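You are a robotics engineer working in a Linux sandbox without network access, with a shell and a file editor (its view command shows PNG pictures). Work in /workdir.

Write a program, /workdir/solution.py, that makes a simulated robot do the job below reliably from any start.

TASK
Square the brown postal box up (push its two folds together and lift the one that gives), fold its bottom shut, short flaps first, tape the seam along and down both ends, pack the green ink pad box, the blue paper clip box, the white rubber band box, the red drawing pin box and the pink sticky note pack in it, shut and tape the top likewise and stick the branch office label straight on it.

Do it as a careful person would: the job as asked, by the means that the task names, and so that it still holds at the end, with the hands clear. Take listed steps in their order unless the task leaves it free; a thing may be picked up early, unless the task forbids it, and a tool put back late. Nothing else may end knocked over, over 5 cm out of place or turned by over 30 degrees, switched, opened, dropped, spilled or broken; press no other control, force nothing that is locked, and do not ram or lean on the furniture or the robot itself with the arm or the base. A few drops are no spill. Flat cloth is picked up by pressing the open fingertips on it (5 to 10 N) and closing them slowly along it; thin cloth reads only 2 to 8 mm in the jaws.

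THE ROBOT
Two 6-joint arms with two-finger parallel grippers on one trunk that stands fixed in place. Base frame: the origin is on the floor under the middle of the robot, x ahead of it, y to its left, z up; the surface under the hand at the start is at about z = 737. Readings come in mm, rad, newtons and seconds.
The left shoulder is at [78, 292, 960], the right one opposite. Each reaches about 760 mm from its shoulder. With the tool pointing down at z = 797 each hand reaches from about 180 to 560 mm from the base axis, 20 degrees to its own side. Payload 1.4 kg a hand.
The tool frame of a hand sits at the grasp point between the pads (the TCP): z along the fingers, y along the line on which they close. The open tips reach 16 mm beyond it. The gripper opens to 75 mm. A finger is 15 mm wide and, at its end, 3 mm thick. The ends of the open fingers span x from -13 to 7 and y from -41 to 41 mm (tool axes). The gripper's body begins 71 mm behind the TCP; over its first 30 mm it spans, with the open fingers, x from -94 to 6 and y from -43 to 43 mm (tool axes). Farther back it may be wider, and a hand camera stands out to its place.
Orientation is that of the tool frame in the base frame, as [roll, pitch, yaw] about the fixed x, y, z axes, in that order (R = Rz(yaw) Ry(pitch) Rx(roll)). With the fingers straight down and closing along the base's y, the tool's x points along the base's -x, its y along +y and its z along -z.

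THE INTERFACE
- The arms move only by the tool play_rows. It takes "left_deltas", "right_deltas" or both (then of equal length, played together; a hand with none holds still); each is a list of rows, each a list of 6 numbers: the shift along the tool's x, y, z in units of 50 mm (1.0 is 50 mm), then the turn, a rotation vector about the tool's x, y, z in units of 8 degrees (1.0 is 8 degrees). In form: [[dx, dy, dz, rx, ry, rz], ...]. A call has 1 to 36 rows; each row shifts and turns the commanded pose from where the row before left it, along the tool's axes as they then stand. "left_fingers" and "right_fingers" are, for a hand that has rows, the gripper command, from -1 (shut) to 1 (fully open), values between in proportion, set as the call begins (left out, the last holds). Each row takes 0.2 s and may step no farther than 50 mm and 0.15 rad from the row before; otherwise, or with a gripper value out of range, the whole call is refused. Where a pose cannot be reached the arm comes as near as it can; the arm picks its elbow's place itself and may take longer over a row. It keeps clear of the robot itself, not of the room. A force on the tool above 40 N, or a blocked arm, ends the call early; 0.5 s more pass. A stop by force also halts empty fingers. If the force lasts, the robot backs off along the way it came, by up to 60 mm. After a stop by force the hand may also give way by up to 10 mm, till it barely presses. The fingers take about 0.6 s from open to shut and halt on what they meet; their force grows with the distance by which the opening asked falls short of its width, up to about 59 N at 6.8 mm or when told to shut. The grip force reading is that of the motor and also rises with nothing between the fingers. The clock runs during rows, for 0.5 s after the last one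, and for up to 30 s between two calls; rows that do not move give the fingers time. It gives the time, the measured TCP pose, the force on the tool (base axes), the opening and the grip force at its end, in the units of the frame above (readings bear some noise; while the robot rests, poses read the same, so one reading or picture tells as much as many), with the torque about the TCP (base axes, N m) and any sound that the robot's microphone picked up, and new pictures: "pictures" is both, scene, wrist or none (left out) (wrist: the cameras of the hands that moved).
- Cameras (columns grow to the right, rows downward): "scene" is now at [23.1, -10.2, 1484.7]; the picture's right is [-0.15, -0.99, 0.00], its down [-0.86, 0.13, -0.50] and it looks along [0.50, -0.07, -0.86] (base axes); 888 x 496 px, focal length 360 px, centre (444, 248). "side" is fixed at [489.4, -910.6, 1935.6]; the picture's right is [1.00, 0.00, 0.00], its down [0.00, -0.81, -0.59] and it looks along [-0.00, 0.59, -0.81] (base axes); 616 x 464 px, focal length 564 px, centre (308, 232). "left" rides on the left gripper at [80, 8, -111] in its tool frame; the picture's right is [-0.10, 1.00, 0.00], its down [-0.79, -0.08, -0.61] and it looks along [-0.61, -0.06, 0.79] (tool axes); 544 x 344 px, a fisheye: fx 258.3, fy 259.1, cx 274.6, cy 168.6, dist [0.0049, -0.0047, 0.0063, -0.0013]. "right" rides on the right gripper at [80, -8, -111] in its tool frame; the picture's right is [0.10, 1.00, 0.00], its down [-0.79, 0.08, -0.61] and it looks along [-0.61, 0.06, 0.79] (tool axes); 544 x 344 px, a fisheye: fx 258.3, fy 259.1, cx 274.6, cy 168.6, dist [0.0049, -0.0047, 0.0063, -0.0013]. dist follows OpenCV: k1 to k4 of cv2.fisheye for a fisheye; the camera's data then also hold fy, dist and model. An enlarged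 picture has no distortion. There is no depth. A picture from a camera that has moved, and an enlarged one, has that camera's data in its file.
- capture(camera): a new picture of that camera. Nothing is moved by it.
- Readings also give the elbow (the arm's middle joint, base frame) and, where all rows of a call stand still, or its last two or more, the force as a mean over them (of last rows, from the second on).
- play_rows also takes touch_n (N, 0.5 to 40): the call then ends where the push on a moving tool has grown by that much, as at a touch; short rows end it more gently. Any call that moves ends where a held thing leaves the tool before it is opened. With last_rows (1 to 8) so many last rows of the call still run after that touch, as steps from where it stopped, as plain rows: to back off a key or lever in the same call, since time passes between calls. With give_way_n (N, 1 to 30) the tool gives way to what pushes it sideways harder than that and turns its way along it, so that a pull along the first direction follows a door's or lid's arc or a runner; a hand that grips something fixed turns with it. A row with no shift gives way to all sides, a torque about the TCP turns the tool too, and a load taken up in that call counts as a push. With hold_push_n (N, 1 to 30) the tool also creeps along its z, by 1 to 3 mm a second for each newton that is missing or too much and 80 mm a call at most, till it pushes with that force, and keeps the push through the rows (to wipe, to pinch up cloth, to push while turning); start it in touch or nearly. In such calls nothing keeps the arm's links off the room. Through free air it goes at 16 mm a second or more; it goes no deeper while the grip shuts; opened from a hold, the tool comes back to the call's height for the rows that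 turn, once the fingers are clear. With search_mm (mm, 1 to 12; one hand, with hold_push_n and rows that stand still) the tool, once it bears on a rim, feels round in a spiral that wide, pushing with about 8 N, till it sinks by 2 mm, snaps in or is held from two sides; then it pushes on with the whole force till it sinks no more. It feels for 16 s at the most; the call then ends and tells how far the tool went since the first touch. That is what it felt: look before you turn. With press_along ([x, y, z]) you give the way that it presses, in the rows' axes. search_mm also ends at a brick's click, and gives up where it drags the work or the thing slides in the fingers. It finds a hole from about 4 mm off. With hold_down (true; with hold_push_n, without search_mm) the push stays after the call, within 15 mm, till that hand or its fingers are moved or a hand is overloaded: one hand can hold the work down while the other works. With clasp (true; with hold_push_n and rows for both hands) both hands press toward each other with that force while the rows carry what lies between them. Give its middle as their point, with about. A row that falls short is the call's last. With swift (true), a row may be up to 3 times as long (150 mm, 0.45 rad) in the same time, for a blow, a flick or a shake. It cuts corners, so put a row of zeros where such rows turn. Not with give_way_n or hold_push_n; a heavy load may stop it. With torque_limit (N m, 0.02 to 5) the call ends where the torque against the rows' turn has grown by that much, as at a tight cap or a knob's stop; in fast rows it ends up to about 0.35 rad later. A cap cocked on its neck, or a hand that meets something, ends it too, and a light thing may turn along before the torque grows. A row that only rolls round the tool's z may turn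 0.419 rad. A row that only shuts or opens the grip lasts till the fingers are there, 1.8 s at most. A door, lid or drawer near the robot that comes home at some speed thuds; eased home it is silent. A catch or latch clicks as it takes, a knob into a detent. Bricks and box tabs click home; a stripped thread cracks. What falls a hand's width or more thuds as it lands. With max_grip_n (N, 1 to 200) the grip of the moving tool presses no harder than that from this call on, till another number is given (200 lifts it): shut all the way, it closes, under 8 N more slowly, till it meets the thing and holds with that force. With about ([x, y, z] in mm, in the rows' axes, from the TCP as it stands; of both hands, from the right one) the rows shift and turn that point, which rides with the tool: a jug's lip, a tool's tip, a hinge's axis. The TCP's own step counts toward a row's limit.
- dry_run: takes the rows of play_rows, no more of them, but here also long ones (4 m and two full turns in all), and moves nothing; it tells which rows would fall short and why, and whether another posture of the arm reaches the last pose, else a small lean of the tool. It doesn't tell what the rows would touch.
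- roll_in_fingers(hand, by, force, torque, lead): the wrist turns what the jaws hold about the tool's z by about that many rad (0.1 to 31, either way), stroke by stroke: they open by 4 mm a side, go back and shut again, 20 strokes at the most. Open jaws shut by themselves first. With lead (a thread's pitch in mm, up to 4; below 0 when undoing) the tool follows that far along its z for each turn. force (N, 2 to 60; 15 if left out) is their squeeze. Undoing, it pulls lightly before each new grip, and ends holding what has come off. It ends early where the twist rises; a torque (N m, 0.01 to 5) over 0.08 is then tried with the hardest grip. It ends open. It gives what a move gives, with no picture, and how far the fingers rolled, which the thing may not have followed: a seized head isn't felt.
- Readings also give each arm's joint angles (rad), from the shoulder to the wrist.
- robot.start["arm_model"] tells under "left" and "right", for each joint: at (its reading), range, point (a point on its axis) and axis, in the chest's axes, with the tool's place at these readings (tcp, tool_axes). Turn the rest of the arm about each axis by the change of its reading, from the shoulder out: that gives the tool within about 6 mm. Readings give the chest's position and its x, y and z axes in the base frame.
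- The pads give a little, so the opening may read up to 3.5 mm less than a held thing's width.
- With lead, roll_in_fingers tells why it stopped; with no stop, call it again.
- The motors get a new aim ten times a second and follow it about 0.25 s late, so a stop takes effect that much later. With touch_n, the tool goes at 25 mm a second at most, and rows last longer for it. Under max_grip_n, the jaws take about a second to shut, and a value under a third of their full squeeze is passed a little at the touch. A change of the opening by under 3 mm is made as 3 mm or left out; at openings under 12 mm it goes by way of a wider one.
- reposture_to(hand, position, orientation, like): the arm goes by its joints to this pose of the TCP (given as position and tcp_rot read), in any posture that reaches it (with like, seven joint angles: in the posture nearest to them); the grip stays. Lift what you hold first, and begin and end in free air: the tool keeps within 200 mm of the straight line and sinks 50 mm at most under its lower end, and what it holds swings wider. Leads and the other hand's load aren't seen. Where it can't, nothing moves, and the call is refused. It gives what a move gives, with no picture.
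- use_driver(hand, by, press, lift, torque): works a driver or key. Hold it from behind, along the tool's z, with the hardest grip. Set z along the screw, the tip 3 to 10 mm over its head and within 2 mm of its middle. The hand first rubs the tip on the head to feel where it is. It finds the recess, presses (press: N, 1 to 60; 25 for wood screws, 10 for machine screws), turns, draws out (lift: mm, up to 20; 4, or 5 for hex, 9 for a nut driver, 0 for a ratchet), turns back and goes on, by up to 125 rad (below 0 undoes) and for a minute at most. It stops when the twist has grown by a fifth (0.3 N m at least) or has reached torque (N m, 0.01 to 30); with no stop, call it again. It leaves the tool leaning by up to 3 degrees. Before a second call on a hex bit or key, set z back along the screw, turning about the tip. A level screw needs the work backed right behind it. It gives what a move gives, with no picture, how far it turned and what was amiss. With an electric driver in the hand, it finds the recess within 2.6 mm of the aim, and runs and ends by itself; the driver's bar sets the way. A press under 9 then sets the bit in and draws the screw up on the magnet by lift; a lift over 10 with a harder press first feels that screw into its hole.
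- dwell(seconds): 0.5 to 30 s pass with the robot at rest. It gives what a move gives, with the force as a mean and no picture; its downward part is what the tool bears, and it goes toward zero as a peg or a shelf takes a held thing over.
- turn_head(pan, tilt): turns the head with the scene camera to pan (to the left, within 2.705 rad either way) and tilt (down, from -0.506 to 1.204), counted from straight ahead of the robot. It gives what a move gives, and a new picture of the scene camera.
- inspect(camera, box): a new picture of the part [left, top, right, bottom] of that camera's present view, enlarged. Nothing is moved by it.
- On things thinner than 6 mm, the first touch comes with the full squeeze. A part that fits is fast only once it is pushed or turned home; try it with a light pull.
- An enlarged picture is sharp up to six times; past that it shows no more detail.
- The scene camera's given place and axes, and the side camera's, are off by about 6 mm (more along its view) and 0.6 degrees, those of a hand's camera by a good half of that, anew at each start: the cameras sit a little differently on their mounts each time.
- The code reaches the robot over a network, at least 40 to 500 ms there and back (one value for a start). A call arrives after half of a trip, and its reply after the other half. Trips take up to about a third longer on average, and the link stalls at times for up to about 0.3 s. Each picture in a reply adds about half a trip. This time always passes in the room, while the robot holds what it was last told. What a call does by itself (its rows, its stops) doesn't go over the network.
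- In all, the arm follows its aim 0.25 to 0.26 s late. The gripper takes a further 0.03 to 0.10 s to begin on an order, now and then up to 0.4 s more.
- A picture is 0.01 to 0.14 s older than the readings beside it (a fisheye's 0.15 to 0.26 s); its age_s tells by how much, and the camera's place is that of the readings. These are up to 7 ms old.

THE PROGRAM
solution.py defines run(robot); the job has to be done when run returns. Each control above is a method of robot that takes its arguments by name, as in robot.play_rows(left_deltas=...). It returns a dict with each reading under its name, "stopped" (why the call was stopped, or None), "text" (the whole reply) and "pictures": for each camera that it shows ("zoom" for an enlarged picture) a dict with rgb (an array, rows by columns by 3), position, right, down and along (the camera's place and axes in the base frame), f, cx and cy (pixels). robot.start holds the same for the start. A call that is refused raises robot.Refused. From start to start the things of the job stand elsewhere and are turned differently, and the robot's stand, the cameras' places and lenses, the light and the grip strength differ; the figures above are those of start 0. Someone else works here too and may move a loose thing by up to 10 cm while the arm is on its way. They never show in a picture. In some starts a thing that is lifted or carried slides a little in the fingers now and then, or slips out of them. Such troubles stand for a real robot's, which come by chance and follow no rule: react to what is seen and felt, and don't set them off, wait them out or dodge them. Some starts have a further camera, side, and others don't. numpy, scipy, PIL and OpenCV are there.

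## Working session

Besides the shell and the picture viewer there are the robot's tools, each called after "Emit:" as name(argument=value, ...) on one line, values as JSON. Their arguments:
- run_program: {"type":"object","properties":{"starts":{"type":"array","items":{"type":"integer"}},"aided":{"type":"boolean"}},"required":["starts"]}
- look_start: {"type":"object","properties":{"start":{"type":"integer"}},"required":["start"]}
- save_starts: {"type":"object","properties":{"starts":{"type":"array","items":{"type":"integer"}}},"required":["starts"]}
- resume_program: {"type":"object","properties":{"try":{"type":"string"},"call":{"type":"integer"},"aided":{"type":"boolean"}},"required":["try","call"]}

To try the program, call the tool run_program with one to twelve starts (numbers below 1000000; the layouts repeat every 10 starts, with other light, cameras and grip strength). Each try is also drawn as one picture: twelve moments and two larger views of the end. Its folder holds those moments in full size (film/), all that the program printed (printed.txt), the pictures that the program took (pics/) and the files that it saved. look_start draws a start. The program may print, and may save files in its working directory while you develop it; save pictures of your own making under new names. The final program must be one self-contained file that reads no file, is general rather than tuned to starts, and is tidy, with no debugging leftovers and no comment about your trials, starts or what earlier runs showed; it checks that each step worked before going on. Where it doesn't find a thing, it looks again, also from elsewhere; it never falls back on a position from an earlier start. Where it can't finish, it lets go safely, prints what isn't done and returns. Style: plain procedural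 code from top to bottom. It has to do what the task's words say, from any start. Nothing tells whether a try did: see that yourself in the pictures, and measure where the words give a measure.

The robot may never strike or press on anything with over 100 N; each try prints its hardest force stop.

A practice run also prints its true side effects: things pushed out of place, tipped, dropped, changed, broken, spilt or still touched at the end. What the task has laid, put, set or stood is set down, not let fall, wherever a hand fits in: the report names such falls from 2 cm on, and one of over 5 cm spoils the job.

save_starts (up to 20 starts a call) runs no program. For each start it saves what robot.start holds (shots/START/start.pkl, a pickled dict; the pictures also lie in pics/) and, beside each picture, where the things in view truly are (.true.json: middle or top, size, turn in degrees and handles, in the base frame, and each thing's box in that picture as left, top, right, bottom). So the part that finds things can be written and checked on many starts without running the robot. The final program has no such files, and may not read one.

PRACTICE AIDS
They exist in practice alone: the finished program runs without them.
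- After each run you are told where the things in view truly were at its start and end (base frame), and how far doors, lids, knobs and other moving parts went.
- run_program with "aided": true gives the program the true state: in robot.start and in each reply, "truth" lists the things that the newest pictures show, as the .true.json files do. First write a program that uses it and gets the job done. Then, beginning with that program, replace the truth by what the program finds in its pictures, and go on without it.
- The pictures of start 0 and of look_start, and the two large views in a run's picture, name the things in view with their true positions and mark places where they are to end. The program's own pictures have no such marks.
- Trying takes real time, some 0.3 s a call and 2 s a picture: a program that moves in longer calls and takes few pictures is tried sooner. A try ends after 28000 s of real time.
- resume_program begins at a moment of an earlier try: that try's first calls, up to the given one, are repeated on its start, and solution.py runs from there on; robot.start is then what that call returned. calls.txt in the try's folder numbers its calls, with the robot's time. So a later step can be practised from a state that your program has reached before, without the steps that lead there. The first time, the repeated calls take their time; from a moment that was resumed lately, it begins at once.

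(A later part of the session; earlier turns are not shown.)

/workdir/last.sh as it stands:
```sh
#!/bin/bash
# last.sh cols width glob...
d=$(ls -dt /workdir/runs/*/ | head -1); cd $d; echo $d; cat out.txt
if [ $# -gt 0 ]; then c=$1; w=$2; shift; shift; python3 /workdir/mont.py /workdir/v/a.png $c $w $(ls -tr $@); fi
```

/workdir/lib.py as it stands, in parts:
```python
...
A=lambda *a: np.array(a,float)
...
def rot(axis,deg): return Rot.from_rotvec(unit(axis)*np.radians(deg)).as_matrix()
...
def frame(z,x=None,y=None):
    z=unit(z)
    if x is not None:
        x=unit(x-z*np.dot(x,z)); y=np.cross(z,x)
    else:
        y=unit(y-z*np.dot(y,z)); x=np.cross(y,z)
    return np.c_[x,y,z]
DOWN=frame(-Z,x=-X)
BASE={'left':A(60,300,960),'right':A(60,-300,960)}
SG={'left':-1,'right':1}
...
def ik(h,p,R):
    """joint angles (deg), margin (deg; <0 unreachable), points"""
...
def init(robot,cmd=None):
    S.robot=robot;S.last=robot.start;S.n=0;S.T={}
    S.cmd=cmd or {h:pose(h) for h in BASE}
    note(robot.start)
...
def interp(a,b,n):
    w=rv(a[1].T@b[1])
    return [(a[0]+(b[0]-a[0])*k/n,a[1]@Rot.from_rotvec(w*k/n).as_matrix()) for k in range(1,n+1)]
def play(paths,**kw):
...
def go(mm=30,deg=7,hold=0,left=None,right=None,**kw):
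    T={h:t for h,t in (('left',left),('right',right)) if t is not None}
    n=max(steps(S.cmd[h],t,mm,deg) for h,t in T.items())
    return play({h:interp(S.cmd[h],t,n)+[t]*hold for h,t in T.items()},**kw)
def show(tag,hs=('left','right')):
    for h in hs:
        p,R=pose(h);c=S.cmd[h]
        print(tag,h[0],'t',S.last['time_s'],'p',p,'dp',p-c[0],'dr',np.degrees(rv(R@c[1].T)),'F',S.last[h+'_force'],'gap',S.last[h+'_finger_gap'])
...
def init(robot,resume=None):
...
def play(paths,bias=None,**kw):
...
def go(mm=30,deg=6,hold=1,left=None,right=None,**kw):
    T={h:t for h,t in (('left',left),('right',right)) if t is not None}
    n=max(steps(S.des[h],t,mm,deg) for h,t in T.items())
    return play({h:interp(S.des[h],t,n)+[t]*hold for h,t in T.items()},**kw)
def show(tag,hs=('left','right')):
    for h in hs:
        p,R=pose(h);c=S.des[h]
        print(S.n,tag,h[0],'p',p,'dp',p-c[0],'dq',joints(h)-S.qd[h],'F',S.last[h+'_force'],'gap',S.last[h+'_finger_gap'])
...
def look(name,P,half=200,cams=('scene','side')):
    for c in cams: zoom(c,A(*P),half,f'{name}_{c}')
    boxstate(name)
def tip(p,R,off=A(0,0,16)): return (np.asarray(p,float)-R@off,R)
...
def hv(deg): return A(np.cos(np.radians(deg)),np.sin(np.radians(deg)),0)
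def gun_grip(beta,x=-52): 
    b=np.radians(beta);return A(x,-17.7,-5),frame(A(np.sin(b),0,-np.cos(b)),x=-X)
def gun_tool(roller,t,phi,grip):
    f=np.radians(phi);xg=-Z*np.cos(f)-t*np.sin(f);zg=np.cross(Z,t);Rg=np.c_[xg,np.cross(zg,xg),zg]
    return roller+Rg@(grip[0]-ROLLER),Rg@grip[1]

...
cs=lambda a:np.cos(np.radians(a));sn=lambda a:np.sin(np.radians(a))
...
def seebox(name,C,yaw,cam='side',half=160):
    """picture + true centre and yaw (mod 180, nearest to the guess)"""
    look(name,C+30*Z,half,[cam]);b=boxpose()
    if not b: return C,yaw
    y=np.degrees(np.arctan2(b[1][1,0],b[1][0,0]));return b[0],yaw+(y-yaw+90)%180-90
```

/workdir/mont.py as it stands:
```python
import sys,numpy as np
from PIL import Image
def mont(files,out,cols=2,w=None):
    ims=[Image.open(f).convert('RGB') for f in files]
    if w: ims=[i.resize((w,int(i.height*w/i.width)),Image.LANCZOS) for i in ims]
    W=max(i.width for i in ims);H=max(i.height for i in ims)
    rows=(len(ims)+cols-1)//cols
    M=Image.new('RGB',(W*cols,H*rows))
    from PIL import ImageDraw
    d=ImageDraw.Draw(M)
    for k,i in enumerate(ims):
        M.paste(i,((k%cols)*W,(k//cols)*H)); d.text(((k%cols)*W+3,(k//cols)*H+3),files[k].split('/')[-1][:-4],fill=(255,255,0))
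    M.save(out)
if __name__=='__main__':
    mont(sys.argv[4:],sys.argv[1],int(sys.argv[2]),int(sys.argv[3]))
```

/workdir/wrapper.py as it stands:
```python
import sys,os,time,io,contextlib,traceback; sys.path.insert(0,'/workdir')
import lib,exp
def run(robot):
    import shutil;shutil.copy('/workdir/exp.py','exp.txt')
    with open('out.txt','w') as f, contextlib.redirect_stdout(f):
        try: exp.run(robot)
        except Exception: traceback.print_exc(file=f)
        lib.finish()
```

```bash
cd /workdir
cat > an4.py <<'E'
from lib import *
def fork(h,C,psi,rho,lam,H):
    d=hv(psi);far=SG[h]*-np.cross(Z,d)
    dn=sn(rho)*far-cs(rho)*Z
    return tip(C-70*d+H*Z+76.7*far-14*dn,frame(cs(lam)*dn+sn(lam)*d,x=-d))
def tape(C,psi,H,beta,pa,pb):
    t=-hv(psi);g=gun_grip(beta)
    K=[(-125,H-50,0),(-125,H+12,0),(-60,H+12,pa),(125,H+12,pa),(125,H-50,pb)]
    return min(ik('right',*gun_tool(C+a*t+b*Z,t,p,g))[1] for a,b,p in K)
for cx,cy in ((400,-90),(440,-90),(400,0),(440,0),(400,80),(440,80)):
    C=A(cx,cy,740);print(cx,cy)
    P=range(-40,41,10)
    for h in BASE: print('  fork',h[0],[int(min(ik(h,*fork(h,C,p,r,66,H))[1] for r in(35,65) for H in (91,166))) for p in P])
    for b in (10,30,45): print('  tape',b,[int(min(tape(C,p,H,b,20,55) for H in (95,170))) for p in P])
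E
python3 an4.py
```

```text
400 -90
  fork l [7, 19, 17, 8, -2, -50, -59, -63, -68]
  fork r [-41, -28, -12, 10, 8, 10, -11, -28, -36]
  tape 10 [-48, -43, -48, -89, -78, -26, -52, -67, -77]
  tape 30 [-51, -42, -32, -18, -45, -34, -52, -66, -78]
  tape 45 [-59, -53, -41, -29, -28, -43, -57, -69, -78]
440 -90
  fork l [10, 18, 22, 12, 7, -42, -55, -61, -75]
  fork r [-46, -28, -6, 7, 12, 9, -8, -19, -22]
  tape 10 [-49, -44, -37, -55, -46, -46, -71, -86, -95]
  tape 30 [-46, -38, -28, -14, -32, -52, -70, -84, -96]
  tape 45 [-52, -41, -29, -28, -45, -60, -74, -86, -96]
400 0
  fork l [-11, -1, 16, 11, 8, -13, -36, -62, -64]
  fork r [-64, -62, -36, -13, 8, 11, 16, -1, -11]
  tape 10 [-54, -50, -46, -39, -39, -38, -44, -74, -91]
  tape 30 [-55, -47, -39, -30, -18, -34, -55, -74, -89]
  tape 45 [-59, -54, -43, -31, -30, -48, -64, -79, -91]
440 0
  fork l [-6, 0, 13, 16, 8, -1, -36, -59, -63]
  fork r [-63, -59, -36, -1, 8, 16, 13, 0, -6]
  tape 10 [-53, -50, -45, -38, -28, -27, -66, -94, -109]
  tape 30 [-51, -44, -36, -26, -30, -52, -73, -92, -107]
  tape 45 [-59, -49, -38, -29, -47, -65, -81, -96, -108]
400 80
  fork l [-33, -24, -8, 12, 8, 10, -15, -30, -44]
  fork r [-65, -63, -58, -50, 1, 9, 18, 17, 5]
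  tape 10 [-56, -54, -50, -46, -39, -28, -36, -75, -105]
  tape 30 [-57, -50, -43, -35, -26, -40, -62, -84, -103]
  tape 45 [-58, -57, -47, -37, -38, -57, -75, -92, -107]
440 80
  fork l [-21, -16, -6, 12, 11, 8, -9, -31, -51]
  fork r [-70, -61, -55, -42, 7, 12, 23, 16, 8]
  tape 10 [-56, -53, -50, -45, -38, -27, -57, -97, -124]
  tape 30 [-54, -47, -40, -32, -35, -58, -80, -102, -120]
  tape 45 [-60, -53, -43, -36, -55, -74, -92, -108, -123]
```

```bash
cd /workdir; cat > an4.py <<'E'
from lib import *
def keys(H): return [(-125,H-45,8),(-125,H+12,8),(0,H+12,25),(125,H+12,45),(125,H-45,48)]
def tape(C,psi,H,beta,h='right',x=-52):
    t=-hv(psi);g=gun_grip(beta,x) if beta<90 else (A(-110,-17.7,0),rot(Y,-beta)@DOWN)
    return [ik(h,*gun_tool(C+a*t+b*Z,t,p,g)) for a,b,p in keys(H)]
C=A(420,0,740)
for H in(95,170):
    for r in tape(C,-10,H,30): print(H,r[0],round(r[1]))
for cx,cy in ((400,-90),(420,0),(400,80)):
    C=A(cx,cy,740);res=[]
    for psi in range(-180,180,10):
        for b in list(range(-20,61,10))+list(range(100,200,10)):
            res.append((int(min(r[1] for H in(95,170) for r in tape(C,psi,H,b))),psi,b))
    res.sort(reverse=True);print(cx,cy,[r for r in res if r[2]<90][:5],[r for r in res if r[2]>90][:6])
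E
python3 an4.py; ls runs/01[2-5]*/*.png | head -40
```

```text
95 [ 14.8  38.1  84.4  16.8  40.8 129.4] -11
95 [ 14.8  35.   76.1  28.2  40.8 129.4] -11
95 [ 30.4  -1.5 130.5  -6.9  58.5 133.6] -16
95 [ 70.8 -22.3 159.4 -25.9 102.1 135.6] -18
95 [ 73.6  -1.5 168.  -56.2 105.8 133.7] -16
170 [ 14.8  34.6  72.6  32.   40.8 129.4] -11
170 [ 14.8  35.5  58.2  45.6  40.8 129.4] -11
170 [ 30.4  -6.3 117.2  11.3  58.5 133.6] -16
170 [ 70.8 -31.4 145.4  -2.7 102.1 135.6] -18
170 [ 73.6 -24.7 158.2 -23.2 105.8 133.7] -16
400 -90 [(-7, 0, 40), (-9, 0, 30), (-13, 10, 20), (-15, 0, 20), (-15, -10, 30)] [(32, 110, 170), (32, 100, 160), (30, 100, 170), (27, 120, 180), (27, 120, 170), (27, 110, 160)]
420 0 [(-5, 10, 10), (-9, 0, 30), (-9, 0, 20), (-13, 0, 40), (-15, 10, 20)] [(40, 120, 170), (39, 110, 170), (34, 140, 180), (34, 130, 180), (33, 130, 170), (33, 120, 160)]
400 80 [(-10, 10, 20), (-14, 0, 30), (-18, 0, 40), (-20, 0, 20), (-21, 20, 10)] [(42, 130, 170), (40, 140, 180), (31, 130, 180), (30, 120, 170), (24, 140, 170), (24, 120, 180)]
runs/012_start6/film.png
runs/013_start6/film.png
runs/013_start6/g1.png
runs/013_start6/g2.png
runs/013_start6/g3.png
runs/013_start6/g4.png
runs/013_start6/g5.png
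runs/013_start6/r1.png
runs/013_start6/r2.png
runs/014_start6/drag2_scene.png
runs/014_start6/drag2_side.png
runs/014_start6/drag_side.png
runs/014_start6/film.png
runs/014_start6/g0_w.png
runs/014_start6/g1_w.png
runs/014_start6/near_side.png
runs/014_start6/over_scene.png
runs/014_start6/over_side.png
runs/014_start6/press_side.png
runs/015_start6/film.png
runs/015_start6/t0_side.png
runs/015_start6/t1_side.png
runs/015_start6/t2_side.png
runs/015_start6/t3_side.png
runs/015_start6/t4_side.png
```

```bash
cd /workdir
cat > exp.py <<'E'
from lib import *
def run(robot):
    init(robot,('022_start6',101))
    C=A(383,-39,863.3);C1=A(420,-40,863.3);psi=-30
    def fork(h,C,psi,rho,r=12,out=0,f=0):
        d=hv(psi);far=-SG[h]*np.cross(Z,d);dn=sn(rho)*far-cs(rho)*Z
        return (*tip(C-(70+out)*d+45.5*Z+76.7*far-r*dn,frame(cs(66)*dn+sn(66)*d,x=-d)),-f*Z)
    play({'left':[fork('left',C,-90,62,16,0,5)]*4,'right':[fork('right',C,90,60,18,0,2)]*4},left_fingers=-1,right_fingers=-.55)
    play({'right':[fork('right',C,90,60,20,o) for o in (10,25,45,70)]});go(right=(A(300,-250,1000),frame(-Z+hv(40),x=-hv(40))));show('out',['left']);look('out',C+50*Z,150,['side'])
    P=[fork('left',C,-90,a,16,0,f) for a,f in np.linspace((62,5),(33,0),5)]+[fork('left',C+(C1-C)*s+3*Z,-90+(psi+90)*s,33,16) for s in np.linspace(0,1,14)]+[fork('left',C1,psi,a,16,0,f) for a,f in np.linspace((33,2),(60,6),6)]
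    play({'left':P+P[-1:]});show('yawed',['left']);C1,psi=seebox('yawed',C1,psi)
    n=hv(psi+90);t=hv(psi)
    def at(a,f=0):
        H=C1-76.7*n+45.5*Z-20*t;nn=Z*sn(a)-n*cs(a)
        return (*tip(H+np.interp(a,[30,90],[63,48])*(Z*cs(a)+n*sn(a))+6*nn,frame(-Z+1.2*n,x=-n)),-f*nn)
    go(right=at(-25)[:2],right_fingers=-1)
    play({'right':[at(a,np.interp(a,[-5,20,90],[0,7,10])) for a in np.linspace(-25,45,10)]});show('r45');look('r45',C1+50*Z,150,['side'])
    play({'right':[at(a,np.interp(a,[-5,20,90],[0,7,10])) for a in np.linspace(45,90,8)]});show('r90');look('r90',C1+50*Z,150,['side'])
E
python3 mock.py
```

```text
mock calls 112
```

Emit:
resume_program(try="022_start6", call=101, aided=true)

```text
start 6: the program ran to its end; ended at 184 s after 11 calls; force stops 0; side effects: post carton is still touched; post carton back bottom is still touched; post carton front bottom is still touched; picture: runs/028_start6/film.png
truly, at the start (base frame, mm): brown postal box middle [453.0, 29.0, 744.0], turned -87.0 degrees; green ink pad box middle [482.0, 236.0, 761.0], turned 87.0 degrees; brown postal box inside top [413.0, 27.0, 820.0], turned -87.0 degrees; blue paper clip box middle [592.0, 231.0, 763.0], turned 87.0 degrees; white rubber band box middle [418.0, 329.0, 765.0], turned 87.0 degrees; red drawing pin box middle [600.0, 320.0, 764.0], turned 87.0 degrees; pink sticky note pack middle [512.0, 324.0, 766.0], turned 87.0 degrees; branch office label middle [492.0, -503.0, 817.0], turned -90.0 degrees; brown postal box back bottom flap middle [377.0, -125.0, 753.0], turned to 0.0 degrees (shut 90.0, open 0.0); brown postal box right bottom flap middle [383.0, -160.0, 746.0], turned to -0.0 degrees (shut 90.0, open 0.0); goods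 board middle [506.0, 280.0, 746.0], turned 87.0 degrees; brown postal box front bottom flap middle [369.0, 25.0, 744.0], turned to 0.0 degrees (shut 90.0, open 0.0); brown postal box left bottom flap middle [371.0, 60.0, 750.0], turned to 0.0 degrees (shut 90.0, open 0.0); brown postal box back wall middle [461.0, -120.0, 753.0], turned to 178.0 degrees (shut 90.0, open 0.0); brown postal box right wall middle [463.0, -156.0, 746.0], turned to 2.0 degrees (shut 90.0, open 0.0); brown postal box left wall middle [451.0, 64.0, 750.0], turned to 2.0 degrees (shut 90.0, open 0.0)
truly, at the end (base frame, mm): brown postal box middle [394.0, -94.0, 863.0], turned -29.0 degrees; green ink pad box middle [481.0, 243.0, 761.0], turned 87.0 degrees; blue paper clip box middle [592.0, 232.0, 763.0], turned 87.0 degrees; white rubber band box middle [418.0, 329.0, 765.0], turned 87.0 degrees; red drawing pin box middle [600.0, 320.0, 764.0], turned 87.0 degrees; pink sticky note pack middle [512.0, 324.0, 766.0], turned 87.0 degrees; branch office label middle [492.0, -503.0, 817.0], turned -90.0 degrees; brown postal box front bottom flap middle [394.0, -92.0, 947.0], turned to 2.0 degrees (shut 90.0, open 0.0); brown postal box left bottom flap middle [368.0, 6.0, 907.0], turned to 86.7 degrees (shut 90.0, open 0.0); brown postal box left wall middle [335.0, 26.0, 863.0], turned to 87.5 degrees (shut 90.0, open 0.0); brown postal box back bottom flap middle [456.0, 8.0, 926.0], turned to 62.7 degrees (shut 90.0, open 0.0); brown postal box back wall middle [473.0, 38.0, 863.0], turned to 92.5 degrees (shut 90.0, open 0.0); brown postal box front top flap middle [391.0, -98.0, 779.0], turned to -7.4 degrees (shut 90.0, open 0.0); brown postal box right bottom flap middle [499.0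, -62.0, 905.0], turned to 89.0 degrees (shut 90.0, open 0.0); brown postal box left top flap middle [336.0, 25.0, 783.0], turned to 1.3 degrees (shut 90.0, open 0.0); brown postal box back top flap middle [470.0, 33.0, 779.0], turned to 8.8 degrees (shut 90.0, open 0.0)
truly, parts that move: brown postal box back bottom flap turns from 90 (shut) to 0 (open) degrees: 0 at the start, 0 to 62.7 on the way, 62.7 at the end; brown postal box right bottom flap turns from 90 (shut) to 0 (open) degrees: -0 at the start, -0 to 90 on the way, 89 at the end; brown postal box front bottom flap turns from 90 (shut) to 0 (open) degrees: 0 at the start, -1.4 to 3.4 on the way, 2 at the end; brown postal box left bottom flap turns from 90 (shut) to 0 (open) degrees: 0 at the start, 0 to 88.8 on the way, 86.7 at the end; brown postal box back wall turns from 90 (shut) to 0 (open) degrees: 178 at the start, 92.4 to 178 on the way, 92.5 at the end; brown postal box right wall turns from 90 (shut) to 0 (open) degrees: 2 at the start, 2 to 87.6 on the way, 87.6 at the end; brown postal box left wall turns from 90 (shut) to 0 (open) degrees: 2 at the start, 2 to 87.6 on the way, 87.5 at the end; brown postal box right top flap turns from 90 (shut) to 0 (open) degrees: 0.2 at the start, 0.2 to 0.2 on the way, 0.2 at the end
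```

```bash
cd /workdir; ./last.sh 4 340 '*_s*.png'
```

```text
/workdir/runs/028_start6/
104 out l p [440.4  48.3 918.3] dp [ 0.6  2.7 -1.1] dq [-0.3 -0.7 -0.2  1.7  0.2  1.3] F [0.0, 0.0, 3.6] gap 2.9
105 out [382.  -39.2 863.3] yaw -90 w [  0.   -0.1 -57.3]  bb=62 fb=-1 lb=86 rb=88 bt=1 lt=1 rt=0 rw=87
106 yawed l p [372.7  43.7 919.4] dp [-2.6 -8.2 -0.7] dq [ 0.6 -0.1  0.2 -1.  -1.2  2.1] F [-2.7, -0.4, 6.2] gap 2.7
107 yawed [405.7 -57.4 863.3] yaw -42 w [ -1.2  -0.9 -57.3]  bb=60 fb=-1 lb=86 rb=88 bt=1 ft=0 lt=1 rw=87
109 r45 l p [374.8  52.6 919.1] dp [-0.5  0.7 -1. ] dq [ 0.1  0.3  0.2 -1.1  0.8  1.7] F [2.7, 0.6, 4.4] gap 2.7
109 r45 r p [345.7 -93.6 938.3] dp [-10.6 -11.7 -26.8] dq [-0.2  2.1  1.1  3.   0.9 -0.6] F [-1.8, -4.1, 0.9] gap 0.0
110 r45 [427.1 -39.7 864.2] yaw -31 w [ -0.5  -0.9 -57.3]  bb=62 fb=3 lb=86 rb=89 bt=5 ft=0 lt=1
111 r90 l p [378.   61.2 918.2] dp [ 2.7  9.3 -1.9] dq [-0.8  0.4  0.3 -0.7  1.8  1.5] F [3.1, 4.9, 4.6] gap 2.7
111 r90 r p [350.1 -86.2 914.9] dp [-13.2 -11.9 -10.1] dq [-0.3 -0.8  0.3  5.   0.4  0.1] F [-6.8, -5.9, 18.9] gap 0.0
112 r90 [433.  -28.3 862.6] yaw -30 w [ -0.1  -0.1 -57.3]  bb=62 fb=2 lb=86 rb=89 bt=8 ft=-7 lt=1
calls 112
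```

View /workdir/v/a.png

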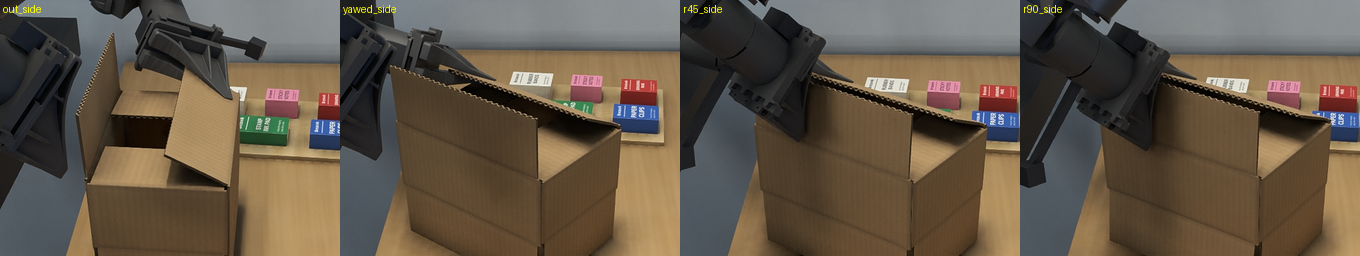

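```bash
cd /workdir; ls; wc -l lib.py exp.py wrapper.py mock.py
```

```text
__pycache__
an1.py
an2.py
an3.py
an4.py
exp.py
last.sh
lib.py
mock.py
mont.py
pics
runs
shots
solution.py
start0
v
wrapper.py
  289 lib.py
   18 exp.py
    8 wrapper.py
   24 mock.py
  339 total
```

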